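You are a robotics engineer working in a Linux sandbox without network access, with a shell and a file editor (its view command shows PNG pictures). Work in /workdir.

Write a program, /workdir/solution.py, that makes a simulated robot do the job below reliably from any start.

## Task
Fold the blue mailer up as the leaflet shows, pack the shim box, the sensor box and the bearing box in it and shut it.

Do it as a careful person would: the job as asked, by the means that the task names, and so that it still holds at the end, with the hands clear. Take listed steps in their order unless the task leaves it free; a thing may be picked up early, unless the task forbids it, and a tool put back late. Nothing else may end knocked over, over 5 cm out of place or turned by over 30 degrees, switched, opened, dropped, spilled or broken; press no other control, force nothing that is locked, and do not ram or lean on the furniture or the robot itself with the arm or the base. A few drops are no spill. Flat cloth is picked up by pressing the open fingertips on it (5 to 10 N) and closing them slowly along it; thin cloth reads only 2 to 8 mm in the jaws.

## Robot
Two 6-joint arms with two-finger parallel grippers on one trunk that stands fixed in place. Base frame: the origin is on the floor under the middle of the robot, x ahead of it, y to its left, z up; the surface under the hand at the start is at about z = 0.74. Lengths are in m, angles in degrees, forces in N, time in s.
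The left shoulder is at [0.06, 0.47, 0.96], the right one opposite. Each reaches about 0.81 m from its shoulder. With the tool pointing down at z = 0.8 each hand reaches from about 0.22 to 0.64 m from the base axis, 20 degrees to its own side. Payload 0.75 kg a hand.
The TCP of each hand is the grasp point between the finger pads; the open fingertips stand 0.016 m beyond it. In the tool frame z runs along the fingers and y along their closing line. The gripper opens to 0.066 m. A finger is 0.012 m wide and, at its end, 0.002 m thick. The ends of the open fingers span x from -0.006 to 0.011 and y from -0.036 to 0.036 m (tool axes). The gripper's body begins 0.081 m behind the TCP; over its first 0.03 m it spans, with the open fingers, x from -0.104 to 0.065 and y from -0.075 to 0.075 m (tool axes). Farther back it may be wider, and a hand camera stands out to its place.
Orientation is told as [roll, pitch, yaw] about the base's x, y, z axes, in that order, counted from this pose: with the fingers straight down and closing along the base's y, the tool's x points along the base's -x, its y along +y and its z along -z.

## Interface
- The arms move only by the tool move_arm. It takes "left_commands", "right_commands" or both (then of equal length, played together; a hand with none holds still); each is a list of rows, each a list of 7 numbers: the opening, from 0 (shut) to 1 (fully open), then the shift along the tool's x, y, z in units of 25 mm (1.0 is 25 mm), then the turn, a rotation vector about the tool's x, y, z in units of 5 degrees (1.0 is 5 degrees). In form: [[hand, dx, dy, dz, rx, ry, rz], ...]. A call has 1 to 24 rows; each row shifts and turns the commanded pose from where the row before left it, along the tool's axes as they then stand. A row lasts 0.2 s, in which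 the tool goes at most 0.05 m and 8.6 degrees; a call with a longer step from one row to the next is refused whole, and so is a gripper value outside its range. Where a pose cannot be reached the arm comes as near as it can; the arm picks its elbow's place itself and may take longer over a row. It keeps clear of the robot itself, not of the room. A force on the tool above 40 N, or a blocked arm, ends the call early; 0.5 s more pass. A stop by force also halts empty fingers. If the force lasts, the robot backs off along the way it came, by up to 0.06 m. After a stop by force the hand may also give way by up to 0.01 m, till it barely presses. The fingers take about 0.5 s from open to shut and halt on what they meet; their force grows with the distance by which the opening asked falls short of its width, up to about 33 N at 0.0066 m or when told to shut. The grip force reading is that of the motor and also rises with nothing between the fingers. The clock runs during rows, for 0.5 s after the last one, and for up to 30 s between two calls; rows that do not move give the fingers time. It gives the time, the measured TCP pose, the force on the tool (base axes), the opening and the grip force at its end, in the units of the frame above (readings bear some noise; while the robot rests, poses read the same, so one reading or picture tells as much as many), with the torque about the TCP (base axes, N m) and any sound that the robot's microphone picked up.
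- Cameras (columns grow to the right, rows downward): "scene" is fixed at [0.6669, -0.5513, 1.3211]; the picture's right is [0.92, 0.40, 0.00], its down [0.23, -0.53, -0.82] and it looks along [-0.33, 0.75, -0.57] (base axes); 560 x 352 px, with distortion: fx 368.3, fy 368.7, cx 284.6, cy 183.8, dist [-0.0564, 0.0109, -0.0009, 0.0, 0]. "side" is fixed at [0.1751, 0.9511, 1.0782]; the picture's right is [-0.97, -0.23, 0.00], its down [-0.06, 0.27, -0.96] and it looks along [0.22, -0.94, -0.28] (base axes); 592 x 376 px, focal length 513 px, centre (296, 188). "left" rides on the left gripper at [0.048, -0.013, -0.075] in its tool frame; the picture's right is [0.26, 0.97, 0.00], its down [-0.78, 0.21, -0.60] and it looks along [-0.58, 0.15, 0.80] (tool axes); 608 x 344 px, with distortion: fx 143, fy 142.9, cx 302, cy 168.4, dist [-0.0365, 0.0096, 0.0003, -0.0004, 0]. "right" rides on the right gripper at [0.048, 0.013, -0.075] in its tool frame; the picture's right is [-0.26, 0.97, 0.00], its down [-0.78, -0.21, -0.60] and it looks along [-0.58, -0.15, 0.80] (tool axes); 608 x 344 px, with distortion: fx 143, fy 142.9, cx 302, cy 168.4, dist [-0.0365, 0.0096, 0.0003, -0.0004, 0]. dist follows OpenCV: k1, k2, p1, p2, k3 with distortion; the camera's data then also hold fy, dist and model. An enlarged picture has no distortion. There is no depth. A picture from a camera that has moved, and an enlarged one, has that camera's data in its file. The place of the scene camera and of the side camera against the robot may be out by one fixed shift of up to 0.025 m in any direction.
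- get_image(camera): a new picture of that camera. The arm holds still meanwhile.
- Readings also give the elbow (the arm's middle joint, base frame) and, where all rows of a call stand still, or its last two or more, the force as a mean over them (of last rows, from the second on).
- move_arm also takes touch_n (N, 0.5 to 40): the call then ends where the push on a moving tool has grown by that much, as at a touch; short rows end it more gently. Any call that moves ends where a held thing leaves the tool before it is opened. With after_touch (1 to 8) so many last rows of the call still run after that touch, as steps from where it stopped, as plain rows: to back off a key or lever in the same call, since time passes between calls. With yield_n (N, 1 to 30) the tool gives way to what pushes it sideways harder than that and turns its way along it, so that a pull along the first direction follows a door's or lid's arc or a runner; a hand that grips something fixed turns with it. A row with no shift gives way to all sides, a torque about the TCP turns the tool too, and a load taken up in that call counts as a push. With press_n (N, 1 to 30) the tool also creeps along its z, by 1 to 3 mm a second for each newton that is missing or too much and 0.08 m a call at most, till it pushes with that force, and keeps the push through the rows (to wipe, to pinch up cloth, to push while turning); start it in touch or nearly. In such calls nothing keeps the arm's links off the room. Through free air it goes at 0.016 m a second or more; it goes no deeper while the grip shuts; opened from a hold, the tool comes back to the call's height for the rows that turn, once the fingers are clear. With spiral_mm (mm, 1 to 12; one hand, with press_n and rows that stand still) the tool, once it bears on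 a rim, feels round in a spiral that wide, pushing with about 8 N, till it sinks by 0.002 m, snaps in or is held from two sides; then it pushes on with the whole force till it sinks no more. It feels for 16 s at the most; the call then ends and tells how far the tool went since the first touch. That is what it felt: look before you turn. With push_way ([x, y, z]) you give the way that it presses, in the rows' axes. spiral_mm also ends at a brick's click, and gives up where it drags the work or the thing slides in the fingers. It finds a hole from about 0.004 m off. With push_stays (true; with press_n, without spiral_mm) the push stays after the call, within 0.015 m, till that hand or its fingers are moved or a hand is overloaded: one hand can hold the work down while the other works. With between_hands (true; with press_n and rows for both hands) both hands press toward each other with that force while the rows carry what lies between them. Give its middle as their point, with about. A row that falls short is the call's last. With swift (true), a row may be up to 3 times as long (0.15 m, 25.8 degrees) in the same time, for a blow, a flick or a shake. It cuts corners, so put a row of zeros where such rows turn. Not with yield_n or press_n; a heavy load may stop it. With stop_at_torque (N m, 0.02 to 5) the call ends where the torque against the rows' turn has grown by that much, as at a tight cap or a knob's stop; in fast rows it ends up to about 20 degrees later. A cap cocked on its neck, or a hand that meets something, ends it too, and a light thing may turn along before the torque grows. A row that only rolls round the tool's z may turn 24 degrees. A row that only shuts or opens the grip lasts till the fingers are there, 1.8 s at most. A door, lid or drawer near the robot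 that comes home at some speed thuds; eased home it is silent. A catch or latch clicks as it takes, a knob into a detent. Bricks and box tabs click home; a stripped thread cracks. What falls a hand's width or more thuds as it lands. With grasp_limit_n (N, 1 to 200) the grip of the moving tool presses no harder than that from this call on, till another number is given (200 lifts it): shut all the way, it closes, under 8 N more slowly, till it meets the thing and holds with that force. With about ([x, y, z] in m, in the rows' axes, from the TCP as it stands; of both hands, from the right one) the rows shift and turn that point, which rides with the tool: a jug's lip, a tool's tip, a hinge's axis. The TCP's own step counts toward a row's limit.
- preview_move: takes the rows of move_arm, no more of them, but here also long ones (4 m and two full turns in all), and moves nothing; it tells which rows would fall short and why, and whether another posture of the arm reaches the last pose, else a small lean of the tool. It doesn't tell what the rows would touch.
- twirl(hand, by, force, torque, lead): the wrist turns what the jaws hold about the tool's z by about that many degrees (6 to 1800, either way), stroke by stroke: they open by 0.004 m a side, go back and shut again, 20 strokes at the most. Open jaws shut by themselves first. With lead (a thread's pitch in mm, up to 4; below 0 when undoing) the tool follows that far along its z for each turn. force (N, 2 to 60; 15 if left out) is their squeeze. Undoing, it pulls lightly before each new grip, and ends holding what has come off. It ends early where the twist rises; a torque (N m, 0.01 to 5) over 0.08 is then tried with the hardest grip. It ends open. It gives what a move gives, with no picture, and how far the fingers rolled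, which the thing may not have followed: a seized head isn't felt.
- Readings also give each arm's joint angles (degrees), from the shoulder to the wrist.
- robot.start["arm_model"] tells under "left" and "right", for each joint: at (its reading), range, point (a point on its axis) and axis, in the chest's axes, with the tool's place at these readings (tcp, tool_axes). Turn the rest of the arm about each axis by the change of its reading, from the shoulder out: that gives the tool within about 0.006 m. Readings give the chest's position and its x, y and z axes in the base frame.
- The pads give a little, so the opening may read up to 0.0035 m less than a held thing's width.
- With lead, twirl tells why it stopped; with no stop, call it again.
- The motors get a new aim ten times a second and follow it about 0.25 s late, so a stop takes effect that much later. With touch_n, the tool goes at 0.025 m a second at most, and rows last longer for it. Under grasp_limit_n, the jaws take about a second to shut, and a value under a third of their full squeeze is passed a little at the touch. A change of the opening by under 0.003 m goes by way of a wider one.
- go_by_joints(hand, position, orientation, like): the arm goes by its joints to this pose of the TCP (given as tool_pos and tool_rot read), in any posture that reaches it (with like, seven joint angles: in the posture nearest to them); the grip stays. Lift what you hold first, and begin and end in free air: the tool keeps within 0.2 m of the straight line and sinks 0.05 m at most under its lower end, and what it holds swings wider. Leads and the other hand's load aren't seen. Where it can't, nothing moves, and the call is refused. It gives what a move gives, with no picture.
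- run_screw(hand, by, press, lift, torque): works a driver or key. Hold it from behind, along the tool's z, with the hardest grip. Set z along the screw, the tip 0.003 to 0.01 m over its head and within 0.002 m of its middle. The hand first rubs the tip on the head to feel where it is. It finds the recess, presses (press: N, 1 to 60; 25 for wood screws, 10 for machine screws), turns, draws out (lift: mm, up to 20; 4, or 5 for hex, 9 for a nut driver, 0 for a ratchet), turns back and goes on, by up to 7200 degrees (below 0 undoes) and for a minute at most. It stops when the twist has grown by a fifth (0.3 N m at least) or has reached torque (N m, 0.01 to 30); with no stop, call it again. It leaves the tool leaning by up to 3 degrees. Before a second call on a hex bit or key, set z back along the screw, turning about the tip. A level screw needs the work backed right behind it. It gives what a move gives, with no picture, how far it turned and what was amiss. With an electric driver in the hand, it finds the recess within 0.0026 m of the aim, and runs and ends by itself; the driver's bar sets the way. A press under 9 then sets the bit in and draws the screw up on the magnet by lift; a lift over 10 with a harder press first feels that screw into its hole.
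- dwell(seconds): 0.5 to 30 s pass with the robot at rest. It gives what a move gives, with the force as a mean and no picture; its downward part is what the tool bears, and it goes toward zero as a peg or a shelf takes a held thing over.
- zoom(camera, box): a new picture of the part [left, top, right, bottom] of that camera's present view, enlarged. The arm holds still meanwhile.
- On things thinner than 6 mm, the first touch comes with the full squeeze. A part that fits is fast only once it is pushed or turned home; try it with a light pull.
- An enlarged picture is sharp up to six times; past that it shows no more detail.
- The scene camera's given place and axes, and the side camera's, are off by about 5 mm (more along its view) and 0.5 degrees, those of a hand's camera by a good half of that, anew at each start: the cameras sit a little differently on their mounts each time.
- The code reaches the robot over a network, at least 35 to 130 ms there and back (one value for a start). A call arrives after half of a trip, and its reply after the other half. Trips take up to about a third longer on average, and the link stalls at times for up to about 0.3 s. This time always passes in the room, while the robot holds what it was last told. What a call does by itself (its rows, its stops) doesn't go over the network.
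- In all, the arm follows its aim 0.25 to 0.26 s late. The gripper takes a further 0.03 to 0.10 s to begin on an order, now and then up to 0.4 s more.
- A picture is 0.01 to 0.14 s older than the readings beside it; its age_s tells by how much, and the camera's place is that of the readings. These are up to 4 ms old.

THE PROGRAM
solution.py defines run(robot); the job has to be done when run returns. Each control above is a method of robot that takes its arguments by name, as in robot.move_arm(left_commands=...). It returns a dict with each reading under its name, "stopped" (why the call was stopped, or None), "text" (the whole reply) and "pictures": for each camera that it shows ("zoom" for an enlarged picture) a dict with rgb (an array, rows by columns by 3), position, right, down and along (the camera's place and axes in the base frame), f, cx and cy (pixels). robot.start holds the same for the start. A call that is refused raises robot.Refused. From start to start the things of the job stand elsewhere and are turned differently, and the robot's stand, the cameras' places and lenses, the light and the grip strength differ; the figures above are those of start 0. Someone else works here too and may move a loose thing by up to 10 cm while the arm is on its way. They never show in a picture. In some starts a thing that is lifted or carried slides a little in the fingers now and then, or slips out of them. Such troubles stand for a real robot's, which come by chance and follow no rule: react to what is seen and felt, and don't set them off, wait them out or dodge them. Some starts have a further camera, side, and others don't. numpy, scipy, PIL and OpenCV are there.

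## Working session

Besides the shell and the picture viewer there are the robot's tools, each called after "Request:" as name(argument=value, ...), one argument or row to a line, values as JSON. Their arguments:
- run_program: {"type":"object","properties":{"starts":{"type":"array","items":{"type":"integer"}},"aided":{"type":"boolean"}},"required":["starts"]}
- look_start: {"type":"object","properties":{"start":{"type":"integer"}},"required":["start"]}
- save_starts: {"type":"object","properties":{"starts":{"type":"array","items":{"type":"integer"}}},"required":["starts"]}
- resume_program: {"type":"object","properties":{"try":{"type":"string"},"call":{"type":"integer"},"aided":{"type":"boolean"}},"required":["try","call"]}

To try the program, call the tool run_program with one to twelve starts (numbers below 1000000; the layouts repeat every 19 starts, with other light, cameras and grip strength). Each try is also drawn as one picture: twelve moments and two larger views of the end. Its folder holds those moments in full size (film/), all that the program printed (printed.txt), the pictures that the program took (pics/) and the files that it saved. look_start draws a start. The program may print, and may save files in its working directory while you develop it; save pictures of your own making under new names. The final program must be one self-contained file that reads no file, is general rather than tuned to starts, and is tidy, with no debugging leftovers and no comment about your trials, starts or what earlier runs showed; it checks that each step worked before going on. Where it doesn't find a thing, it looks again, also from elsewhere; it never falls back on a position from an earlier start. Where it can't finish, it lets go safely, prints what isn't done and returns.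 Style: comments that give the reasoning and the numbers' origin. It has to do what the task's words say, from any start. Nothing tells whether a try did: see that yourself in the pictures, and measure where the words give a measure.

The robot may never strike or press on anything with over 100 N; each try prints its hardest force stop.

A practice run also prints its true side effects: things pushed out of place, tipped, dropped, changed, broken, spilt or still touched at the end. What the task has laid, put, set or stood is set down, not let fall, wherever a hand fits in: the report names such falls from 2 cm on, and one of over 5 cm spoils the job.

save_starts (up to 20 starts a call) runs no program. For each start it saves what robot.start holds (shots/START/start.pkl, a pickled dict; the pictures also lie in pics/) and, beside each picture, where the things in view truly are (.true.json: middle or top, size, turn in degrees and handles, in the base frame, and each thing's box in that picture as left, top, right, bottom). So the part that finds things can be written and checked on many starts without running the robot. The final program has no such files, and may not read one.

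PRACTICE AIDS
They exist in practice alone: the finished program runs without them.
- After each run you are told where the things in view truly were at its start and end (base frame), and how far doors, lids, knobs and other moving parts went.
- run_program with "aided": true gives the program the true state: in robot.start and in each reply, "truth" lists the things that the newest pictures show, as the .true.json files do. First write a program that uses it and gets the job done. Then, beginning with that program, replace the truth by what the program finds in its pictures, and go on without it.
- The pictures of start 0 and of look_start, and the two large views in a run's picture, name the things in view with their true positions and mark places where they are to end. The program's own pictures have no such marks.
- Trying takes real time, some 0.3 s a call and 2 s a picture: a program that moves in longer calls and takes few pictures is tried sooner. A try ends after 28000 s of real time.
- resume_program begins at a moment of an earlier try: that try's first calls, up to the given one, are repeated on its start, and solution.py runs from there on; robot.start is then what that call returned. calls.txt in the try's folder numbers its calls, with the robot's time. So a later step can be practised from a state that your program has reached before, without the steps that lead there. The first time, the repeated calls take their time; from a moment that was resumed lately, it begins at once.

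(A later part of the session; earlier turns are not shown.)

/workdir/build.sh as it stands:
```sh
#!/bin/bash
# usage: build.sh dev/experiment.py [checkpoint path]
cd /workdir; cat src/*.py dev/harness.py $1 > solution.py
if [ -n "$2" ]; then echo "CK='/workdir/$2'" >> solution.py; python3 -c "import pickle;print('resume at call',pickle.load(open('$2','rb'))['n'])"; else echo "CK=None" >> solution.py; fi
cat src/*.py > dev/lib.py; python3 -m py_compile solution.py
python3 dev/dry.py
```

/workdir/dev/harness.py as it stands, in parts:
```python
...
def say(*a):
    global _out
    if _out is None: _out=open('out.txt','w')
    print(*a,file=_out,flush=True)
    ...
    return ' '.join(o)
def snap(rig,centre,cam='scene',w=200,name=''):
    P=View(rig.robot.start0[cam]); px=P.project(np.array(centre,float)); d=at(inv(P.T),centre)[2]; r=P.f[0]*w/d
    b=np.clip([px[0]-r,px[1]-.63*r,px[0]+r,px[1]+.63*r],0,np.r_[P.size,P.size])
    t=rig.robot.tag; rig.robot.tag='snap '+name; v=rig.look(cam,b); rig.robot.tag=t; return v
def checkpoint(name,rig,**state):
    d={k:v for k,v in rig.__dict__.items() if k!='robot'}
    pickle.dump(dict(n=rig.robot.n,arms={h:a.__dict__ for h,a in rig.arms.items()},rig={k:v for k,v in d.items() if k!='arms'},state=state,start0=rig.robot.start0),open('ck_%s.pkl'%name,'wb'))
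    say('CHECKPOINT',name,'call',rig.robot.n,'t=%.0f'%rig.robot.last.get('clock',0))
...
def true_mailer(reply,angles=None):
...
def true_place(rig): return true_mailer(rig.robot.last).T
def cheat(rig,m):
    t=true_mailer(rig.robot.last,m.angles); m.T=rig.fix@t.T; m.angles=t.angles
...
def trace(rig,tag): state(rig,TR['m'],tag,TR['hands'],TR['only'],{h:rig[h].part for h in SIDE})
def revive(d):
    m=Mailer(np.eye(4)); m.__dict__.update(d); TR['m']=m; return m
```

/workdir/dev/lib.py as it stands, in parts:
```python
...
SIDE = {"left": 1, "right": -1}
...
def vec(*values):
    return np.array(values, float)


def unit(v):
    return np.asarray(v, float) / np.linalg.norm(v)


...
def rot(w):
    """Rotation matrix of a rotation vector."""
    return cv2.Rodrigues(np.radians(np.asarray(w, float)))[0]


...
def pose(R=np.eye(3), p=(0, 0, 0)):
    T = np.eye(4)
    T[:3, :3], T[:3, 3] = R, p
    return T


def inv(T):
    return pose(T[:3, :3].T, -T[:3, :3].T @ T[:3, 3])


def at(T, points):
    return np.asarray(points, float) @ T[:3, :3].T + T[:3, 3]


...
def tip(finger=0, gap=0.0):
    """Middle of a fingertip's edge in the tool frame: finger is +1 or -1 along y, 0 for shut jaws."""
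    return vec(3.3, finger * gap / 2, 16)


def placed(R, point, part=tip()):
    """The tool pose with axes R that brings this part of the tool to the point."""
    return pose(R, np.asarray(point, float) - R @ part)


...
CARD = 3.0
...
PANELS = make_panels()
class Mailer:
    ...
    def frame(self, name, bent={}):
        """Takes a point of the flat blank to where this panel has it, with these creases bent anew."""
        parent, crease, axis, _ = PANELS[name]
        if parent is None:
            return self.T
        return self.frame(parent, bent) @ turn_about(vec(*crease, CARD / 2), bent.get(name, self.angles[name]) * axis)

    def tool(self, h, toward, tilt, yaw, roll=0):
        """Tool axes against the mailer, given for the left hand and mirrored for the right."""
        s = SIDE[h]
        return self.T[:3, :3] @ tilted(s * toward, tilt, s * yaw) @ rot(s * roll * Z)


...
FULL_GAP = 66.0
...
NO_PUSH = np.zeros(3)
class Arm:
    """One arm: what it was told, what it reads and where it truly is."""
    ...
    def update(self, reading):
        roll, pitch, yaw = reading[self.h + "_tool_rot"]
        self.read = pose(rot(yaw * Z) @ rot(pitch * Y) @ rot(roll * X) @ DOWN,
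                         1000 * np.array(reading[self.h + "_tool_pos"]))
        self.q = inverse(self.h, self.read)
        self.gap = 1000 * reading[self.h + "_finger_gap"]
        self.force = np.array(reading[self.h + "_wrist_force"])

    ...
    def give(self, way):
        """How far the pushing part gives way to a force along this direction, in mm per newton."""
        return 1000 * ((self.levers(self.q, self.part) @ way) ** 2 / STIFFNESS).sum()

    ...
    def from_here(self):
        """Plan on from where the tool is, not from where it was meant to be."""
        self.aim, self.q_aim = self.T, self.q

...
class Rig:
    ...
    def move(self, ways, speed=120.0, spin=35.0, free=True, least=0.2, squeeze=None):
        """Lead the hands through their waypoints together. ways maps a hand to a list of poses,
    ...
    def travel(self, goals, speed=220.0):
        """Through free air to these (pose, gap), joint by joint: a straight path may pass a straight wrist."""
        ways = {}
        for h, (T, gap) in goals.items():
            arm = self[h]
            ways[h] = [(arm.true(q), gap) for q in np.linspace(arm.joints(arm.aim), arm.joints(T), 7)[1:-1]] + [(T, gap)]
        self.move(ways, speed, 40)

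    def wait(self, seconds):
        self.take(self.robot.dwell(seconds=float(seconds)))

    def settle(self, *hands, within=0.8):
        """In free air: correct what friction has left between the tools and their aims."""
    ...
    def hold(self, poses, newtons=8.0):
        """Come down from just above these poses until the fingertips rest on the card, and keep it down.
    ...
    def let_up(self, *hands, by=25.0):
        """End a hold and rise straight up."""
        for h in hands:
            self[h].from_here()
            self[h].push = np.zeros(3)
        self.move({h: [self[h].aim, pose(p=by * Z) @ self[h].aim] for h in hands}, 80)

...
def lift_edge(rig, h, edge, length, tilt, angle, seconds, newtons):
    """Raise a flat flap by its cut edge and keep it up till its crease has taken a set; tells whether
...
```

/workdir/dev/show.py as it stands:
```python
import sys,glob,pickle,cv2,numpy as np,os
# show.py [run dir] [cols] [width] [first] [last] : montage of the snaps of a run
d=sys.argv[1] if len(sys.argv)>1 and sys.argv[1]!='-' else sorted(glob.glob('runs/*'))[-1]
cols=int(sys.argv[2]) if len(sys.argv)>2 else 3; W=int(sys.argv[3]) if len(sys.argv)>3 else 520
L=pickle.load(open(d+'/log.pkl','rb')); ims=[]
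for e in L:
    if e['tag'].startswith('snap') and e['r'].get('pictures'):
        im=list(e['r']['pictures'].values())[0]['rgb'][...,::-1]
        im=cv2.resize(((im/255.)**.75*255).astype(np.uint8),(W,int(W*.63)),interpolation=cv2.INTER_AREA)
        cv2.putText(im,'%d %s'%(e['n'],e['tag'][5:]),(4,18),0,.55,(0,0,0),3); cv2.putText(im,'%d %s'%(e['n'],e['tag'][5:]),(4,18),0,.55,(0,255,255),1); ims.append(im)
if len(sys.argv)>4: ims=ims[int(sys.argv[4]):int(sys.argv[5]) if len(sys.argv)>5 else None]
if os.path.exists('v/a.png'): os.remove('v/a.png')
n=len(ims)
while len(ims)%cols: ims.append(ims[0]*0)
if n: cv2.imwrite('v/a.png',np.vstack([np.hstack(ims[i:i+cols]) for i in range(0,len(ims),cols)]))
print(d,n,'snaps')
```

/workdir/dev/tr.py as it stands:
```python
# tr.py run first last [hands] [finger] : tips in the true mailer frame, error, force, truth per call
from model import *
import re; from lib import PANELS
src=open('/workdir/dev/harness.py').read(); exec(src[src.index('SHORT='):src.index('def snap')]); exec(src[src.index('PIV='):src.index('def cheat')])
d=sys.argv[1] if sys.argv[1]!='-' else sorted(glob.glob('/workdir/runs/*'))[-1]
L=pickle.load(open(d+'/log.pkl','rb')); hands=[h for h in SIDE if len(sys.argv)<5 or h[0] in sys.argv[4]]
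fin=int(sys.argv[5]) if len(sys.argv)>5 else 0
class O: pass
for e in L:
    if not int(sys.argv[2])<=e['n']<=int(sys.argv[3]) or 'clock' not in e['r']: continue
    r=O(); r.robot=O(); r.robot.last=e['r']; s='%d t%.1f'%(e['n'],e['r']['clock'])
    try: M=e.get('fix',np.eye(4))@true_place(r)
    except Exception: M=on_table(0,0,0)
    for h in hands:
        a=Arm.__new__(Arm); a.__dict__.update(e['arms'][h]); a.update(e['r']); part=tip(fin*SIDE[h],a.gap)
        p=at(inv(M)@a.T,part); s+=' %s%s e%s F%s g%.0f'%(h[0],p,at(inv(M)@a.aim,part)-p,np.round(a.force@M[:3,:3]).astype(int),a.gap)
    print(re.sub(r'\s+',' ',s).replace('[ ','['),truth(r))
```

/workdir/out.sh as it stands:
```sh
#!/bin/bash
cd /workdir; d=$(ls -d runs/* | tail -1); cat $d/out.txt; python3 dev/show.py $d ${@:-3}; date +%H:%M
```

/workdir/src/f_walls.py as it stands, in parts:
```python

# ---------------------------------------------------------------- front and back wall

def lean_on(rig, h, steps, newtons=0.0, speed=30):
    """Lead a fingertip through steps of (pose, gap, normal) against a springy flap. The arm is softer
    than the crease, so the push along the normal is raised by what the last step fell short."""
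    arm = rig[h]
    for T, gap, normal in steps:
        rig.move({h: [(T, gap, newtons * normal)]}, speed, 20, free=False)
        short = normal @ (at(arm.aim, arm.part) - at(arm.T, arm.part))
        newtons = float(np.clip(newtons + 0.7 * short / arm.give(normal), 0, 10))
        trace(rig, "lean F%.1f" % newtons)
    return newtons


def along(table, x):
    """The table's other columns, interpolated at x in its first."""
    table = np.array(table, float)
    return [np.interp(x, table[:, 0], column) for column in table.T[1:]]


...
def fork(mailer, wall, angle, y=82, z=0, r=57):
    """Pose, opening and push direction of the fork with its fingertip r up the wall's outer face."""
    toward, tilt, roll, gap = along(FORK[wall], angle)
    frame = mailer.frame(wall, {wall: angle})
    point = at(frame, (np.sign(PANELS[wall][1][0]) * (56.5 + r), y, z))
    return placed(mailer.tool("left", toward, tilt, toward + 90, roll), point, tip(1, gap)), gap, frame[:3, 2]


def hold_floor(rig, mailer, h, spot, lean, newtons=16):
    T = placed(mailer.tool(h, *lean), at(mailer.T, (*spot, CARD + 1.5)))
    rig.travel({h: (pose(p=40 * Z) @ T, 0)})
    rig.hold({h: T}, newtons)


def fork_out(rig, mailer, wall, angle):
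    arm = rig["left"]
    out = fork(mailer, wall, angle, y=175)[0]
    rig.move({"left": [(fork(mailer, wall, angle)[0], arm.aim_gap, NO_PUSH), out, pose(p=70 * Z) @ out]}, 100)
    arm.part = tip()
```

```bash
cd /workdir && python3 - <<'E'
s=open('src/f_walls.py').read()
s=s.replace('''    return placed(mailer.tool("left", toward, tilt, toward + 90, roll), point, tip(1, gap)), gap, frame[:3, 2]
''','''    # Past upright the push turns downward, so that the table's friction alone can hold the mailer.
    way = mailer.frame(wall, {wall: np.interp(angle, (0, 100, 126, 160), (0, 100, 156, 170))})[:3, 2]
    return placed(mailer.tool("left", toward, tilt, toward + 90, roll), point, tip(1, gap)), gap, way
''')
s=s[:s.index('def fork_out')]+'''def fork_under(rig, mailer, wall, spot, lean):
    """Slide a finger under the raised left ear and on under the flat wall."""
    arm, end = rig["left"], np.sign(PANELS[wall][1][0])
    arm.part = tip(1, FULL_GAP)

    def to(y, tilt, z):
        return placed(mailer.tool("left", -90, tilt, 0), at(mailer.T, (104 * end, y, z)), arm.part)
    rig.move({"left": [to(155, 30, 25), to(152, 60, 10), to(150, 60, 3)]}, 80)
    rig.settle("left")
    hold_floor(rig, mailer, "right", spot, lean, 14)
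    rig.move({"left": [fork(mailer, wall, 0, 125, 3, 52)[0],
                       (fork(mailer, wall, 0, 88, 3, 52)[0], FULL_GAP, -1.5 * mailer.T[:3, 1])]}, 30, free=False)


def fork_in(rig, mailer, wall):
    angle = mailer.angles[wall] - 7
    rig["left"].part = tip(1, FULL_GAP)
    out, gap, _ = fork(mailer, wall, angle, y=175)
    rig.travel({"left": (pose(p=50 * Z) @ out, gap)})
    rig.move({"left": [out, fork(mailer, wall, angle)[0]]}, 80)


def fork_out(rig, mailer, wall, held):
    """Let the wall spring back from where it was held, and draw the fork out sideways."""
    mailer.angles[wall] = SET * held
    T, gap, way = fork(mailer, wall, (held + 2 * SET * held) / 3)
    rig.move({"left": [(T, gap, way), (*fork(mailer, wall, SET * held)[:2], NO_PUSH)]}, 40, 20, free=False)
    out = fork(mailer, wall, SET * held - 7, y=175)[0]
    rig.move({"left": [fork(mailer, wall, SET * held - 7)[0], out, pose(p=70 * Z) @ out]}, 100)
    rig["left"].part = tip()


def drag(rig, mailer, h, shift):
    """The hand that holds the floor down slides the mailer along."""
    arm = rig[h]
    arm.from_here()
    start = arm.aim
    rig.move({h: [(pose(p=0.1 * shift) @ start, 0, 6 * unit(shift) - 12 * Z), pose(p=shift) @ start]}, 35, free=False)
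    mailer.T = pose(p=(at(arm.T, tip()) - at(start, tip())) * (1, 1, 0)) @ mailer.T


def overbend(rig, mailer, wall, spot, lean, angle):
    """Bend a raised wall far over the floor, so that it springs back to upright. The right hand holds
    the floor till the wall reaches 126 degrees, then makes room, and holds it again on the way back."""
    arm, helper, end = rig["left"], rig["right"], np.sign(PANELS[wall][1][0])
    hold_floor(rig, mailer, "right", spot, lean, 18)
    grip = helper.T
    fork_in(rig, mailer, wall)
    newtons = lean_on(rig, "left", [fork(mailer, wall, a) for a in
                                    np.r_[np.arange(mailer.angles[wall] + 8, 116, 12), 120, 126, 126]])
    mailer.T = pose(p=(at(helper.T, tip()) - at(grip, tip())) * (1, 1, 0)) @ mailer.T
    grip = helper.T
    helper.from_here()
    rig.move({"right": [(grip, 0, NO_PUSH), pose(p=10 * Z) @ grip,
                        pose(p=at(mailer.T, (0, -230, 25)) - mailer.T[:3, 3]) @ grip]}, 150, free=False)
    trace(rig, "solo")
    _, y, z = at(inv(mailer.T @ pose(p=(56.5 * end, 0, CARD / 2))) @ arm.T, arm.part)
    r = np.hypot(_, z)
    newtons = lean_on(rig, "left", [fork(mailer, wall, a, y, r=r) for a in (134, 142, angle - 3, angle)], newtons)
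    for _ in range(4):
        rig.wait(2.5)
        newtons = lean_on(rig, "left", [fork(mailer, wall, angle, y, r=r)], newtons)
    snap(rig, at(mailer.T, (0, 0, 70)), "scene", 260)
    T, gap, way = fork(mailer, wall, 124, y, r=r)
    rig.move({"left": [fork(mailer, wall, 140, y, r=r)[:2], (T, gap, 0.6 * newtons * way)]}, 25, 20, free=False)
    trace(rig, "back")
    rig.move({"right": [pose(p=10 * Z) @ grip]}, 150)
    rig.hold({"right": grip}, 14)
    trace(rig, "held")
    fork_out(rig, mailer, wall, angle)
    rig.let_up("right")
'''
s=s.replace('''# ---------------------------------------------------------------- front and back wall
''','''# ---------------------------------------------------------------- front and back wall

SET = 0.58      # a crease that is held bent for 12 s keeps this share of the angle

''')
s=s.replace('''        rig.move({h: [(T, gap, newtons * normal)]}, speed, 20, free=False)
''','''        arm.part = arm.part * (1, 0, 1) + np.sign(arm.part) * Y * gap / 2
        rig.move({h: [(T, gap, newtons * normal)]}, speed, 20, free=False)
''').replace("newtons + 0.7 * short / arm.give(normal), 0, 10)","newtons + 0.7 * short / arm.give(normal), 0, 12)")
open('src/f_walls.py','w').write(s)
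E
cat > dev/x17.py <<'E'
def experiment(rig,m):
    m=revive(m); h='left'
    overbend(rig,m,'back wall',(-35,-15),(0,45,-90),150); cheat(rig,m); trace(rig,'free')
    rig.move({'right':[pose(p=m.T[:3,:3]@vec(0,-200,90))@rig['right'].aim]},150)
    checkpoint('b90',rig,m=m.__dict__)
    W='front wall'
    rig.travel({h:(placed(m.tool(h,-90,10,0),at(m.T,(-92,170,130))),66)})
    for attempt in range(3):
        ok=lift_edge(rig,h,m.T@pose(rot(90*Z),(-92,142.5,0)),52.5,None,24,5,5.5); trace(rig,'lifted %d'%ok); cheat(rig,m)
        if ok: break
    else: return
    fork_under(rig,m,W,(15,-40),(-45,24,-178)); trace(rig,'in')
    snap(rig,at(m.T,(0,0,70)),'scene',260)
    lean_on(rig,h,[fork(m,W,t) for t in (12,25,40,52,64,76,86)]); rig.wait(9); trace(rig,'up')
    fork_out(rig,m,W,86); rig.let_up('right'); cheat(rig,m); trace(rig,'free')
    checkpoint('f50',rig,m=m.__dict__)
    overbend(rig,m,W,(22,-86),(-86,48,-85),150); cheat(rig,m); trace(rig,'free')
    checkpoint('f90',rig,m=m.__dict__)
    snap(rig,at(m.T,(0,0,70)),'scene',260)
E
./build.sh dev/x17.py runs/035_start1/ck_b30.pkl
```

```text
resume at call 68
dry: 151 s 
```

Request:
resume_program(
  try="035_start1",
  call=68,
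  aided=true,
)

```text
start 1: the program ran to its end; ended at 173 s after 40 calls; force stops 0; side effects: none; picture: runs/038_start1/film.png
truly, at the start (base frame, m): blue mailer middle [0.298, -0.024, 0.741], turned -61.0 degrees; shim box middle [0.337, 0.45, 0.748], turned 135.0 degrees; blue mailer inside top [0.301, -0.022, 0.743], turned -61.0 degrees; sensor box middle [0.496, 0.313, 0.748], turned 99.0 degrees; bearing box middle [0.226, -0.379, 0.748], turned 143.0 degrees; blue mailer left lid wing middle [0.407, 0.16, 0.741], turned to 0.0 degrees (shut 90.0, open 0.0); blue mailer left back ear middle [0.323, 0.121, 0.741], turned to 0.0 degrees (shut 90.0, open 0.0); blue mailer right outer wall middle [0.36, -0.138, 0.741], turned to -0.0 degrees (shut 90.0, open 0.0); blue mailer right wall top middle [0.379, -0.173, 0.741], turned to 0.0 degrees (shut 90.0, open 0.0); blue mailer right front ear middle [0.272, -0.169, 0.741], turned to -0.0 degrees (shut 90.0, open 0.0); blue mailer right back ear middle [0.433, -0.081, 0.741], turned to 0.0 degrees (shut 90.0, open 0.0); blue mailer left inner wall middle [0.198, 0.16, 0.741], turned to 0.0 degrees (shut 90.0, open 0.0); blue mailer right inner wall middle [0.398, -0.207, 0.741], turned to 0.0 degrees (shut 90.0, open 0.0); blue mailer front wall middle [0.216, -0.068, 0.741], turned to -0.0 degrees (shut 90.0, open 0.0); blue mailer left wall top middle [0.216, 0.125, 0.741], turned to 0.0 degrees (shut 90.0, open 0.0); blue mailer back wall middle [0.379, 0.021, 0.741], turned to -0.0 degrees (shut 90.0, open 0.0)
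truly, at the end (base frame, m): blue mailer middle [0.33, -0.024, 0.741], turned -64.0 degrees; shim box middle [0.337, 0.45, 0.748], turned 135.0 degrees; blue mailer inside top [0.334, -0.022, 0.743], turned -64.0 degrees; sensor box middle [0.507, 0.221, 0.748], turned 98.0 degrees; bearing box middle [0.226, -0.379, 0.748], turned 143.0 degrees; blue mailer right wall top middle [0.405, -0.176, 0.742], turned to 0.1 degrees (shut 90.0, open 0.0); blue mailer right inner wall middle [0.422, -0.212, 0.742], turned to -0.0 degrees (shut 90.0, open 0.0); blue mailer right back ear middle [0.451, -0.093, 0.77], turned to 0.1 degrees (shut 90.0, open 0.0); blue mailer right outer wall middle [0.387, -0.141, 0.742], turned to 0.0 degrees (shut 90.0, open 0.0); blue mailer right lid wing middle [0.498, -0.064, 0.844], turned to 0.1 degrees (shut 90.0, open 0.0); blue mailer left front ear middle [0.198, 0.04, 0.742], turned to 0.2 degrees (shut 90.0, open 0.0); blue mailer left wall top middle [0.256, 0.129, 0.742], turned to 0.7 degrees (shut 90.0, open 0.0); blue mailer left inner wall middle [0.239, 0.164, 0.742], turned to -0.0 degrees (shut 90.0, open 0.0); blue mailer left outer wall middle [0.274, 0.093, 0.742], turned to 0.0 degrees (shut 90.0, open 0.0); blue mailer right front ear middle [0.298, -0.167, 0.742], turned to 0.8 degrees (shut 90.0, open 0.0); blue mailer left back ear middle [0.348, 0.113, 0.772], turned to 7.2 degrees (shut 90.0, open 0.0)
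truly, parts that move: blue mailer left lid wing turns from 90 (shut) to 0 (open) degrees: 0 at the start, 0 to 1.1 on the way, 0.1 at the end; blue mailer left back ear turns from 90 (shut) to 0 (open) degrees: 0 at the start, 0 to 24.2 on the way, 7.2 at the end; blue mailer right outer wall turns from 90 (shut) to 0 (open) degrees: -0 at the start, -0 to 0.9 on the way, 0 at the end; blue mailer right wall top turns from 90 (shut) to 0 (open) degrees: 0 at the start, 0 to 0.3 on the way, 0.1 at the end; blue mailer right front ear turns from 90 (shut) to 0 (open) degrees: -0 at the start, -0 to 0.8 on the way, 0.8 at the end; blue mailer right back ear turns from 90 (shut) to 0 (open) degrees: 0 at the start, 0 to 0.1 on the way, 0.1 at the end; blue mailer left inner wall turns from 90 (shut) to 0 (open) degrees: 0 at the start, 0 to 0 on the way, -0 at the end; blue mailer right inner wall turns from 90 (shut) to 0 (open) degrees: 0 at the start, 0 to 0 on the way, -0 at the end
```

```bash
cd /workdir && ./out.sh 2
```

```text
lean F0.0 t122 l[100 83 38] e[1 0 0] r[-35 -16 2] e[2 2 1] M(383,11,0 y6 t0) B=42 lid=-1 Lbe=10
lean F0.5 t123 l[93 84 44] e[0 0 2] r[-35 -16 2] e[2 2 1] M(383,11,0 y6 t0) B=51 lid=-1 Lbe=10
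lean F1.4 t125 l[85 84 50] e[-3 0 3] r[-34 -16 2] e[2 2 1] M(383,11,0 y6 t0) B=60 lid=-1 Lbe=10
lean F1.8 t126 l[73 84 56] e[-2 0 1] r[-34 -16 2] e[2 2 1] M(383,11,0 y6 t0) B=74 lid=-1 Lbe=10
lean F2.1 t127 l[62 83 58] e[-2 0 1] r[-34 -16 2] e[2 2 1] M(383,11,0 y6 t0) B=85 lid=-1 Lbe=10
lean F2.2 t128 l[48 83 57] e[0 0 0] r[-34 -16 2] e[2 2 1] M(383,11,0 y6 t0) B=100 lid=-1 Lbe=10
lean F3.4 t129 l[45 83 57] e[-7 -1 -3] r[-35 -15 2] e[3 1 0] M(382,11,0 y6 t0) B=102 lid=-1 Lbe=10
lean F5.4 t130 l[43 83 57] e[-10 -1 -5] r[-35 -15 3] e[3 1 0] M(382,11,1 y6 t0) B=105 lid=-1 Lbe=10 Ltop=1
lean F7.5 t131 l[36 83 54] e[-8 -1 -5] r[-34 -15 3] e[3 1 0] M(382,11,2 y6 t1) B=114 lid=-1 Lbe=9 Lout=-2 Ltop=2 Rfe=1 Rout=1
lean F7.3 t131 l[28 83 48] e[2 -2 0] r[-35 -15 2] e[4 1 1] M(381,11,0 y7 t0) B=125 lid=-1 Lbe=1 Ltop=1 Rfe=1
solo t134 l[84 78 45] e[15 -1 3] r[-47 -223 26] e[-6 3 1] M(338,-13,1 y22 t0) B=62 Lbe=7 Ltop=1 Rfe=1
lean F3.3 t135 l[82 78 39] e[14 -4 9] r[-54 -220 26] e[-4 4 2] M(333,-16,0 y25 t0) B=61 Lbe=7 Ltop=1 Rfe=1
lean F0.2 t136 l[86 78 34] e[8 -2 7] r[-55 -218 26] e[-4 4 1] M(331,-18,1 y26 t0) B=60 Lbe=7 Ltop=1 Rfe=1
lean F0.0 t137 l[90 81 35] e[3 -1 2] r[-53 -215 26] e[-4 4 1] M(331,-22,1 y26 t0) B=60 Lbe=7 Ltop=1 Lwing=1 Rfe=1
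lean F0.0 t138 l[91 82 32] e[2 1 2] r[-52 -213 26] e[-4 4 1] M(330,-24,0 y26 t0) B=60 Lbe=7 Ltop=1 Lwing=1 Rfe=1
lean F0.0 t142 l[91 82 32] e[2 0 2] r[-53 -213 26] e[-4 4 1] M(330,-24,1 y26 t0) B=60 Lbe=7 Ltop=1 Lwing=1 Rfe=1
lean F0.0 t145 l[91 82 32] e[2 0 2] r[-53 -213 26] e[-4 4 1] M(330,-24,1 y26 t0) B=60 Lbe=7 Ltop=1 Lwing=1 Rfe=1
lean F0.0 t149 l[92 82 33] e[2 0 1] r[-53 -212 27] e[-4 4 1] M(330,-24,1 y26 t0) B=60 Lbe=7 Ltop=1 Lwing=1 Rfe=1
lean F0.0 t153 l[92 82 33] e[2 0 1] r[-53 -212 27] e[-4 4 0] M(330,-24,1 y26 t0) B=60 Lbe=7 Ltop=1 Lwing=1 Rfe=1
back t155 l[111 74 54] e[1 1 0] r[-53 -212 27] e[-4 4 0] M(330,-25,1 y26 t0) B=55 Lbe=7 Ltop=1 Lwing=1 Rfe=1
held t160 l[111 74 54] e[0 1 0] r[25 6 3] e[0 0 0] M(331,-23,0 y26 t0) B=55 Lbe=7 Ltop=1 Lwing=1
free t166 l[156 162 134] e[2 0 1] r[25 6 26] e[0 1 2] M(330,-24,0 y26 t0) B=53 Lbe=7 Ltop=1 Rfe=1
CHECKPOINT b90 call 107 t=168
Traceback (most recent call last):
  File "solution.py", line 889, in run
    try: experiment(rig,**state)
         ~~~~~~~~~~^^^^^^^^^^^^^
  File "solution.py", line 942, in experiment
    ok=lift_edge(rig,h,m.T@pose(rot(90*Z),(-92,142.5,0)),52.5,None,24,5,5.5); trace(rig,'lifted %d'%ok); cheat(rig,m)
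  File "solution.py", line 683, in lift_edge
    rig.move({h: [(to(35), FULL_GAP)]}, 200, 50)
    ~~~~~~~~^^^^^^^^^^^^^^^^^^^^^^^^^^^^^^^^^^^^
  File "solution.py", line 531, in move
    rows[h].append(self[h].row(blend(A, B, t), gap_a + t * (gap_b - gap_a)))
                   ~~~~~~~~~~~^^^^^^^^^^^^^^^^^^^^^^^^^^^^^^^^^^^^^^^^^^^^^
  File "solution.py", line 489, in row
    raise GiveUp("the %s hand cannot reach %s" % (self.h, np.round(T[:3, 3])))
<run_path>.GiveUp: the left hand cannot reach [183.  70. 844.]

runs/038_start1 1 snaps
09:42
```

```bash
cd /workdir && python3 - <<'E'
s=open('src/f_walls.py').read()
s=s.replace("np.interp(angle, (0, 100, 126, 160), (0, 100, 156, 170))","np.interp(angle, (0, 80, 104, 130, 160), (0, 80, 136, 168, 173))")
a=s.index('def overbend')
s=s[:a]+'''def overbend(rig, mailer, wall, spot, lean, angle, leave=126):
    """Bend a raised wall far over the floor, so that it springs back to upright. The right hand holds
    the floor till the wall reaches 126 degrees, then makes room, and holds it again on the way back."""
    arm, helper, end = rig["left"], rig["right"], np.sign(PANELS[wall][1][0])
    hold_floor(rig, mailer, "right", spot, lean, 18)
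    grip = helper.T
    fork_in(rig, mailer, wall)
    lean_on(rig, "left", [fork(mailer, wall, a) for a in np.r_[np.arange(mailer.angles[wall] + 8, 94, 12), 100]])
    rig.wait(3)

    def press(a, newtons, y=82, r=57):
        T, gap, way = fork(mailer, wall, a, y, r=r)
        arm.part = tip(1, gap)
        return T, gap, newtons * way
    rig.move({"left": [press(110, 7), press(leave, 9.5)]}, 15, 10, free=False)
    trace(rig, "pressed")
    rig.wait(4)
    trace(rig, "crept")
    rig.move({"left": [press(leave, 8)]}, free=False)
    rig.wait(4)
    trace(rig, "crept")
    mailer.T = pose(p=(at(helper.T, tip()) - at(grip, tip())) * (1, 1, 0)) @ mailer.T
    grip = helper.T
    helper.from_here()
    x, y, z = at(inv(mailer.T @ pose(p=(56.5 * end, 0, CARD / 2))) @ arm.T, arm.part)
    r = np.hypot(x, z)
    rig.move({"left": [press(leave + 2, 8.5, y, r), press(leave + 4, 9, y, r), press(138, 9.5, y, r)],
              "right": [(grip, 0, NO_PUSH), pose(p=10 * Z) @ grip,
                        pose(p=at(mailer.T, (0, -230, 25)) - mailer.T[:3, 3]) @ grip]}, 180, free=False)
    trace(rig, "solo")
    newtons = lean_on(rig, "left", [fork(mailer, wall, a, y, r=r) for a in (145, angle, angle)], 9.5)
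    for _ in range(3):
        rig.wait(2.5)
        newtons = lean_on(rig, "left", [fork(mailer, wall, angle, y, r=r)], newtons)
    rig.move({"left": [press(140, 7, y, r), press(124, 5.5, y, r)]}, 25, 20, free=False)
    trace(rig, "back")
    rig.move({"right": [pose(p=10 * Z) @ grip]}, 150)
    rig.hold({"right": grip}, 14)
    trace(rig, "held")
    fork_out(rig, mailer, wall, angle)
    rig.let_up("right")
'''
open('src/f_walls.py','w').write(s)
s=open('dev/x17.py').read()
s=s.replace("(0,45,-90),150); cheat(rig,m); trace(rig,'free')","(0,45,-90),150); cheat(rig,m); trace(rig,'free')\n    if m.angles['back wall']<75: return")
open('dev/x17.py','w').write(s)
E
./build.sh dev/x17.py runs/035_start1/ck_b30.pkl
```

```text
resume at call 68
dry: 164 s 
```

Request:
resume_program(
  try="035_start1",
  call=68,
  aided=true,
)

```text
start 1: the program ran to its end; ended at 173 s after 35 calls; force stops 0; side effects: none; picture: runs/039_start1/film.png
truly, at the start (base frame, m): blue mailer middle [0.298, -0.024, 0.741], turned -61.0 degrees; shim box middle [0.337, 0.45, 0.748], turned 135.0 degrees; blue mailer inside top [0.301, -0.022, 0.743], turned -61.0 degrees; sensor box middle [0.496, 0.313, 0.748], turned 99.0 degrees; bearing box middle [0.226, -0.379, 0.748], turned 143.0 degrees; blue mailer left lid wing middle [0.407, 0.16, 0.741], turned to 0.0 degrees (shut 90.0, open 0.0); blue mailer left back ear middle [0.323, 0.121, 0.741], turned to 0.0 degrees (shut 90.0, open 0.0); blue mailer right outer wall middle [0.36, -0.138, 0.741], turned to -0.0 degrees (shut 90.0, open 0.0); blue mailer right wall top middle [0.379, -0.173, 0.741], turned to 0.0 degrees (shut 90.0, open 0.0); blue mailer right front ear middle [0.272, -0.169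, 0.741], turned to -0.0 degrees (shut 90.0, open 0.0); blue mailer right back ear middle [0.433, -0.081, 0.741], turned to 0.0 degrees (shut 90.0, open 0.0); blue mailer left inner wall middle [0.198, 0.16, 0.741], turned to 0.0 degrees (shut 90.0, open 0.0); blue mailer right inner wall middle [0.398, -0.207, 0.741], turned to 0.0 degrees (shut 90.0, open 0.0); blue mailer front wall middle [0.216, -0.068, 0.741], turned to -0.0 degrees (shut 90.0, open 0.0); blue mailer left wall top middle [0.216, 0.125, 0.741], turned to 0.0 degrees (shut 90.0, open 0.0); blue mailer back wall middle [0.379, 0.021, 0.741], turned to -0.0 degrees (shut 90.0, open 0.0)
truly, at the end (base frame, m): blue mailer middle [0.346, -0.007, 0.741], turned -66.0 degrees; shim box middle [0.337, 0.45, 0.748], turned 135.0 degrees; blue mailer inside top [0.35, -0.006, 0.743], turned -66.0 degrees; sensor box middle [0.507, 0.222, 0.748], turned 98.0 degrees; bearing box middle [0.226, -0.379, 0.748], turned 143.0 degrees; blue mailer left lid wing middle [0.401, 0.137, 0.858], turned to -0.3 degrees (shut 90.0, open 0.0); blue mailer back wall middle [0.411, 0.022, 0.775], turned to 65.8 degrees (shut 90.0, open 0.0); blue mailer front wall middle [0.262, -0.045, 0.742], turned to 0.2 degrees (shut 90.0, open 0.0); blue mailer left outer wall middle [0.293, 0.111, 0.742], turned to 0.0 degrees (shut 90.0, open 0.0); blue mailer left back ear middle [0.362, 0.126, 0.774], turned to 5.1 degrees (shut 90.0, open 0.0); blue mailer right outer wall middle [0.399, -0.126, 0.742], turned to 0.0 degrees (shut 90.0, open 0.0); blue mailer lid middle [0.445, 0.038, 0.858], turned to -0.1 degrees (shut 90.0, open 0.0); blue mailer right back ear middle [0.458, -0.083, 0.774], turned to 0.0 degrees (shut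 90.0, open 0.0); blue mailer left front ear middle [0.215, 0.06, 0.742], turned to 0.2 degrees (shut 90.0, open 0.0); blue mailer right front ear middle [0.31, -0.15, 0.742], turned to 0.9 degrees (shut 90.0, open 0.0); blue mailer left wall top middle [0.276, 0.148, 0.742], turned to 0.7 degrees (shut 90.0, open 0.0)
truly, parts that move: blue mailer left lid wing turns from 90 (shut) to 0 (open) degrees: 0 at the start, -0.3 to 0.3 on the way, -0.3 at the end; blue mailer left back ear turns from 90 (shut) to 0 (open) degrees: 0 at the start, 0 to 10.4 on the way, 5.1 at the end; blue mailer right outer wall turns from 90 (shut) to 0 (open) degrees: -0 at the start, -0 to 0.4 on the way, 0 at the end; blue mailer right wall top turns from 90 (shut) to 0 (open) degrees: 0 at the start, 0 to 0.2 on the way, 0.1 at the end; blue mailer right front ear turns from 90 (shut) to 0 (open) degrees: -0 at the start, -0 to 0.9 on the way, 0.9 at the end; blue mailer right back ear turns from 90 (shut) to 0 (open) degrees: 0 at the start, 0 to 0.1 on the way, 0 at the end; blue mailer left inner wall turns from 90 (shut) to 0 (open) degrees: 0 at the start, 0 to 0 on the way, 0 at the end; blue mailer right inner wall turns from 90 (shut) to 0 (open) degrees: 0 at the start, 0 to 0 on the way, -0 at the end
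```

```bash
cd /workdir && ./out.sh 2
```

```text
lean F0.0 t122 l[100 83 39] e[1 0 0] r[-34 -15 2] e[1 1 1] M(383,11,0 y6 t0) B=43 lid=-1 Lbe=10
lean F0.4 t123 l[93 84 45] e[0 -1 2] r[-34 -15 2] e[2 2 1] M(383,11,0 y6 t0) B=51 lid=-1 Lbe=10
lean F1.3 t124 l[86 84 50] e[-3 -1 3] r[-34 -15 2] e[2 2 1] M(383,11,0 y6 t0) B=60 lid=-1 Lbe=10
lean F1.8 t126 l[74 84 55] e[-2 -1 1] r[-34 -15 2] e[2 2 1] M(383,11,0 y6 t0) B=73 lid=-1 Lbe=10
lean F2.0 t127 l[61 84 58] e[-2 -1 1] r[-34 -15 3] e[2 2 0] M(383,11,0 y6 t0) B=86 lid=-1 Lbe=10
lean F2.1 t128 l[51 84 58] e[-1 -1 0] r[-34 -15 3] e[2 2 0] M(383,11,0 y6 t0) B=96 lid=-1 Lbe=10
pressed t134 l[22 83 46] e[7 -1 3] r[-34 -15 2] e[3 2 1] M(381,11,0 y7 t0) B=131 lid=-5 Ltop=1 Rfe=1
crept t138 l[22 83 46] e[7 -1 3] r[-34 -15 2] e[3 2 1] M(381,11,0 y7 t0) B=131 lid=-6 Ltop=1 Rfe=1
crept t144 l[22 83 46] e[7 -1 3] r[-34 -15 2] e[3 2 1] M(381,11,0 y7 t0) B=131 lid=-5 Ltop=1 Rfe=1
solo t146 l[66 82 33] e[11 -5 9] r[-72 -221 27] e[2 0 0] M(349,-6,0 y23 t0) B=79 Lbe=5 Ltop=1 Rfe=1
lean F2.5 t147 l[66 86 21] e[11 -8 15] r[-74 -219 27] e[2 0 0] M(346,-7,0 y24 t0) B=74 Lbe=5 Ltop=1 Rfe=1
lean F0.0 t148 l[70 81 26] e[4 -2 6] r[-74 -220 27] e[2 0 1] M(346,-7,0 y24 t0) B=73 Lbe=5 Ltop=1 Rfe=1
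lean F0.0 t149 l[72 80 28] e[3 -1 4] r[-74 -220 27] e[2 0 0] M(346,-7,0 y24 t0) B=73 Lbe=5 Ltop=1 Rfe=1
lean F0.0 t153 l[72 80 28] e[2 -1 3] r[-75 -220 27] e[3 0 0] M(346,-7,0 y24 t0) B=73 Lbe=5 Ltop=1 Rfe=1
lean F0.0 t156 l[72 79 29] e[2 -1 3] r[-75 -220 27] e[3 0 0] M(346,-7,0 y24 t0) B=73 Lbe=5 Ltop=1 Rfe=1
lean F0.0 t160 l[72 79 30] e[2 -1 2] r[-75 -220 28] e[3 0 0] M(346,-7,0 y24 t0) B=73 Lbe=5 Ltop=1 Rfe=1
back t162 l[78 77 39] e[13 -4 12] r[-75 -220 28] e[3 0 0] M(346,-7,0 y24 t0) B=73 Lbe=5 Ltop=1 Rfe=1
held t167 l[79 76 40] e[12 -3 11] r[2 -3 3] e[1 1 0] M(346,-7,0 y24 t0) B=73 Lbe=5 Ltop=1
free t173 l[132 159 134] e[-1 -1 2] r[2 -3 26] e[0 1 2] M(346,-7,0 y24 t0) B=66 Lbe=5 Ltop=1 Rfe=1
runs/039_start1 0 snaps
09:47
```

```bash
cd /workdir && cat > dev/mkck.py <<'E'
# mkck.py runs/NNN n : a checkpoint ck_n.pkl from the log entry of call n
from model import *
import os; from lib import PANELS
src=open('/workdir/dev/harness.py').read(); exec(src[src.index('SHORT='):src.index('def snap')]); exec(src[src.index('PIV='):src.index('def cheat')])
d=sys.argv[1]; n=int(sys.argv[2]); L=pickle.load(open(d+'/log.pkl','rb')); e=[e for e in L if e['n']==n][0]
base=pickle.load(open(sys.argv[3] if len(sys.argv)>3 else glob.glob(d+'/ck_*.pkl')[0],'rb')); arms={}
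ang=dict(base['state']['m']['angles'])
for x in L:
    if x['n']<=n and any(t['name']=='blue mailer' for t in x['r'].get('truth',[])): M=true_mailer(x['r'],ang); ang=M.angles
r=[x['r'] for x in L if x['n']<=n and 'clock' in x['r']][-1]
for h in SIDE: a=Arm.__new__(Arm); a.__dict__.update(e['arms'][h]); a.update(r); arms[h]=a.__dict__
M.T=e['fix']@M.T
pickle.dump(dict(base,n=n,arms=arms,state=dict(m=M.__dict__)),open(d+'/ck_%d.pkl'%n,'wb'))
E
python3 dev/tr.py - 78 88 lr 1
```

```text
78 t125.7 l[73.5 84.2 55.5] e[-2.2 -0.6 1.5] F[9 -3 -7] g66 r[-34.2 -15.4 2.5] e[1.6 1.6 0.5] F[2 4 18] g0 M(383,11,0 y6 t0) B=73 lid=-1 Lbe=10
79 t126.9 l[61.2 84. 57.7] e[-1.7 -0.6 0.8] F[9 -3 -6] g66 r[-34.4 -15.4 2.6] e[1.7 1.6 0.4] F[3 4 18] g0 M(383,11,0 y6 t0) B=86 lid=-1 Lbe=10
80 t127.8 l[50.6 84.2 57.7] e[-0.8 -0.6 0.2] F[9 -4 -5] g66 r[-34.3 -15.3 2.6] e[1.7 1.6 0.4] F[4 3 18] g0 M(383,11,0 y6 t0) B=96 lid=-1 Lbe=10
81 t131.4 l[50.2 84.1 57.7] e[-0.3 -0.6 0.2] F[8 -4 -6] g66 r[-34.4 -15.4 2.6] e[1.8 1.6 0.4] F[3 4 17] g0 M(383,11,0 y6 t0) B=97 lid=-1 Lbe=10
82 t134.0 l[22.3 83.3 45.8] e[6.5 -0.7 2.7] F[8 -5 1] g66 r[-34.3 -15.3 2.4] e[3. 1.6 0.5] F[4 4 18] g0 M(381,11,0 y7 t0) B=131 lid=-5 Ltop=1 Rfe=1
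83 t138.5 l[22.4 83.2 45.6] e[6.8 -0.7 2.9] F[7 -3 2] g66 r[-34.2 -15.3 2.3] e[3.1 1.6 0.7] F[1 2 19] g0 M(381,11,0 y7 t0) B=131 lid=-6 Ltop=1 Rfe=1
84 t139.3 l[22.6 83.3 45.8] e[6.6 -0.8 2.7] F[6 -2 4] g66 r[-34.3 -15.4 2.3] e[3.1 1.7 0.7] F[1 3 18] g0 M(381,11,0 y7 t0) B=131 lid=-5 Ltop=1 Rfe=1
85 t143.8 l[22.5 83.4 45.7] e[6.7 -0.9 2.8] F[6 -3 2] g66 r[-34.3 -15.3 2.4] e[3.2 1.7 0.6] F[1 1 19] g0 M(381,11,0 y7 t0) B=131 lid=-5 Ltop=1 Rfe=1
86 t146.2 l[65.6 82.2 32.6] e[11. -4.6 8.7] F[-1 2 0] g66 r[-72.3 -221.5 27. ] e[1.6 -0.2 0.4] F[5 4 -7] g0 M(349,-6,0 y23 t0) B=79 Lbe=5 Ltop=1 Rfe=1
87 t147.2 l[65.8 86. 20.9] e[11.3 -8.1 15. ] F[-1 2 -4] g66 r[-74.2 -219.5 26.9] e[2.1 -0.3 0.5] F[4 3 -7] g0 M(346,-7,0 y24 t0) B=74 Lbe=5 Ltop=1 Rfe=1
88 t148.0 l[70. 80.7 25.8] e[4.4 -1.9 5.9] F[4 -6 -7] g66 r[-74.3 -219.6 26.8] e[2.3 -0.1 0.6] F[3 4 -7] g0 M(346,-7,0 y24 t0) B=73 Lbe=5 Ltop=1 Rfe=1
```

View /workdir/runs/039_start1/film.png

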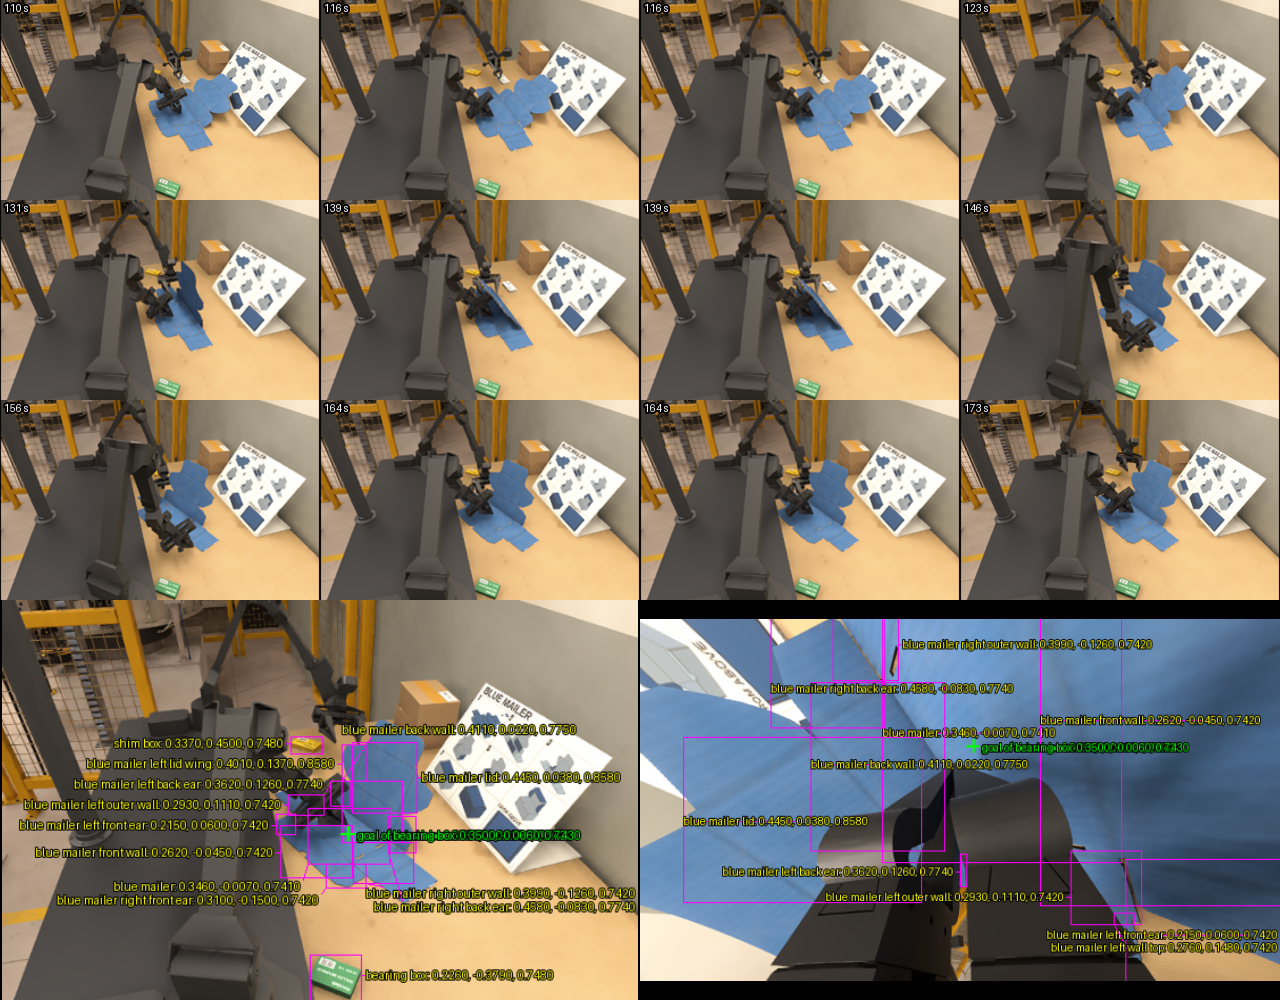

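```bash
cd /workdir && python3 dev/mkck.py runs/039_start1 85 runs/035_start1/ck_b30.pkl && cat > dev/x18.py <<'E'
def experiment(rig,m):
    m=revive(m); r=rig['right']; a=rig['left']; W='back wall'
    grip=r.T; r.from_here()
    say('push',a.push)
    for N in (12,8,5,2,0):
        rig.move({'right':[(grip,0,-N*Z)]},free=False); trace(rig,'N%d'%N)
    for z in (3,6,10):
        rig.move({'right':[pose(p=z*Z)@grip]},free=False); trace(rig,'z%d'%z)
    for y in (30,60,100,150,230):
        rig.move({'right':[pose(p=m.T[:3,:3]@vec(0,-y,10))@grip]},60,free=False); trace(rig,'y%d'%y)
E
./build.sh dev/x18.py runs/039_start1/ck_85.pkl
```

```text
resume at call 85
dry: 13 s 
```

Request:
resume_program(
  try="039_start1",
  call=85,
  aided=true,
)

```text
start 1: the program ran to its end; ended at 158 s after 13 calls; force stops 0; side effects: spares box back is still touched; picture: runs/040_start1/film.png
truly, at the start (base frame, m): blue mailer middle [0.298, -0.024, 0.741], turned -61.0 degrees; shim box middle [0.337, 0.45, 0.748], turned 135.0 degrees; blue mailer inside top [0.301, -0.022, 0.743], turned -61.0 degrees; sensor box middle [0.496, 0.313, 0.748], turned 99.0 degrees; bearing box middle [0.226, -0.379, 0.748], turned 143.0 degrees; blue mailer left lid wing middle [0.407, 0.16, 0.741], turned to 0.0 degrees (shut 90.0, open 0.0); blue mailer left back ear middle [0.323, 0.121, 0.741], turned to 0.0 degrees (shut 90.0, open 0.0); blue mailer right outer wall middle [0.36, -0.138, 0.741], turned to -0.0 degrees (shut 90.0, open 0.0); blue mailer right wall top middle [0.379, -0.173, 0.741], turned to 0.0 degrees (shut 90.0, open 0.0); blue mailer right front ear middle [0.272, -0.169, 0.741], turned to -0.0 degrees (shut 90.0, open 0.0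); blue mailer right back ear middle [0.433, -0.081, 0.741], turned to 0.0 degrees (shut 90.0, open 0.0); blue mailer left inner wall middle [0.198, 0.16, 0.741], turned to 0.0 degrees (shut 90.0, open 0.0); blue mailer right inner wall middle [0.398, -0.207, 0.741], turned to 0.0 degrees (shut 90.0, open 0.0); blue mailer front wall middle [0.216, -0.068, 0.741], turned to -0.0 degrees (shut 90.0, open 0.0); blue mailer left wall top middle [0.216, 0.125, 0.741], turned to 0.0 degrees (shut 90.0, open 0.0); blue mailer back wall middle [0.379, 0.021, 0.741], turned to -0.0 degrees (shut 90.0, open 0.0)
truly, at the end (base frame, m): blue mailer middle [0.381, 0.008, 0.741], turned -79.0 degrees; shim box middle [0.337, 0.45, 0.748], turned 135.0 degrees; blue mailer inside top [0.385, 0.009, 0.743], turned -79.0 degrees; sensor box middle [0.507, 0.222, 0.748], turned 98.0 degrees; bearing box middle [0.226, -0.379, 0.748], turned 143.0 degrees; blue mailer left back ear middle [0.393, 0.128, 0.768], turned to 0.6 degrees (shut 90.0, open 0.0); blue mailer left lid wing middle [0.337, 0.111, 0.84], turned to 0.2 degrees (shut 90.0, open 0.0); blue mailer left outer wall middle [0.357, 0.136, 0.741], turned to -0.0 degrees (shut 90.0, open 0.0); blue mailer right inner wall middle [0.42, -0.197, 0.742], turned to -0.0 degrees (shut 90.0, open 0.0); blue mailer left wall top middle [0.349, 0.175, 0.742], turned to 0.9 degrees (shut 90.0, open 0.0); blue mailer right wall top middle [0.412, -0.159, 0.742], turned to 0.1 degrees (shut 90.0, open 0.0); blue mailer left front ear middle [0.269, 0.104, 0.742], turned to 0.2 degrees (shut 90.0, open 0.0); blue mailer back wall middle [0.413, 0.014, 0.77], turned to 129.4 degrees (shut 90.0, open 0.0); blue mailer left inner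 wall middle [0.342, 0.214, 0.742], turned to -0.0 degrees (shut 90.0, open 0.0); blue mailer lid middle [0.357, 0.004, 0.841], turned to -0.9 degrees (shut 90.0, open 0.0); blue mailer right outer wall middle [0.405, -0.12, 0.741], turned to -0.0 degrees (shut 90.0, open 0.0)
truly, parts that move: blue mailer left lid wing turns from 90 (shut) to 0 (open) degrees: 0 at the start, 0 to 0.3 on the way, 0.2 at the end; blue mailer left back ear turns from 90 (shut) to 0 (open) degrees: 0 at the start, 0 to 10.4 on the way, 0.6 at the end; blue mailer right outer wall turns from 90 (shut) to 0 (open) degrees: -0 at the start, -0 to 0.4 on the way, -0 at the end; blue mailer right wall top turns from 90 (shut) to 0 (open) degrees: 0 at the start, 0 to 0.2 on the way, 0.1 at the end; blue mailer right front ear turns from 90 (shut) to 0 (open) degrees: -0 at the start, -0 to 0.9 on the way, 0.9 at the end; blue mailer right back ear turns from 90 (shut) to 0 (open) degrees: 0 at the start, 0 to 0.1 on the way, 0 at the end; blue mailer left inner wall turns from 90 (shut) to 0 (open) degrees: 0 at the start, 0 to 0 on the way, -0 at the end; blue mailer right inner wall turns from 90 (shut) to 0 (open) degrees: 0 at the start, 0 to 0 on the way, -0 at the end
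```

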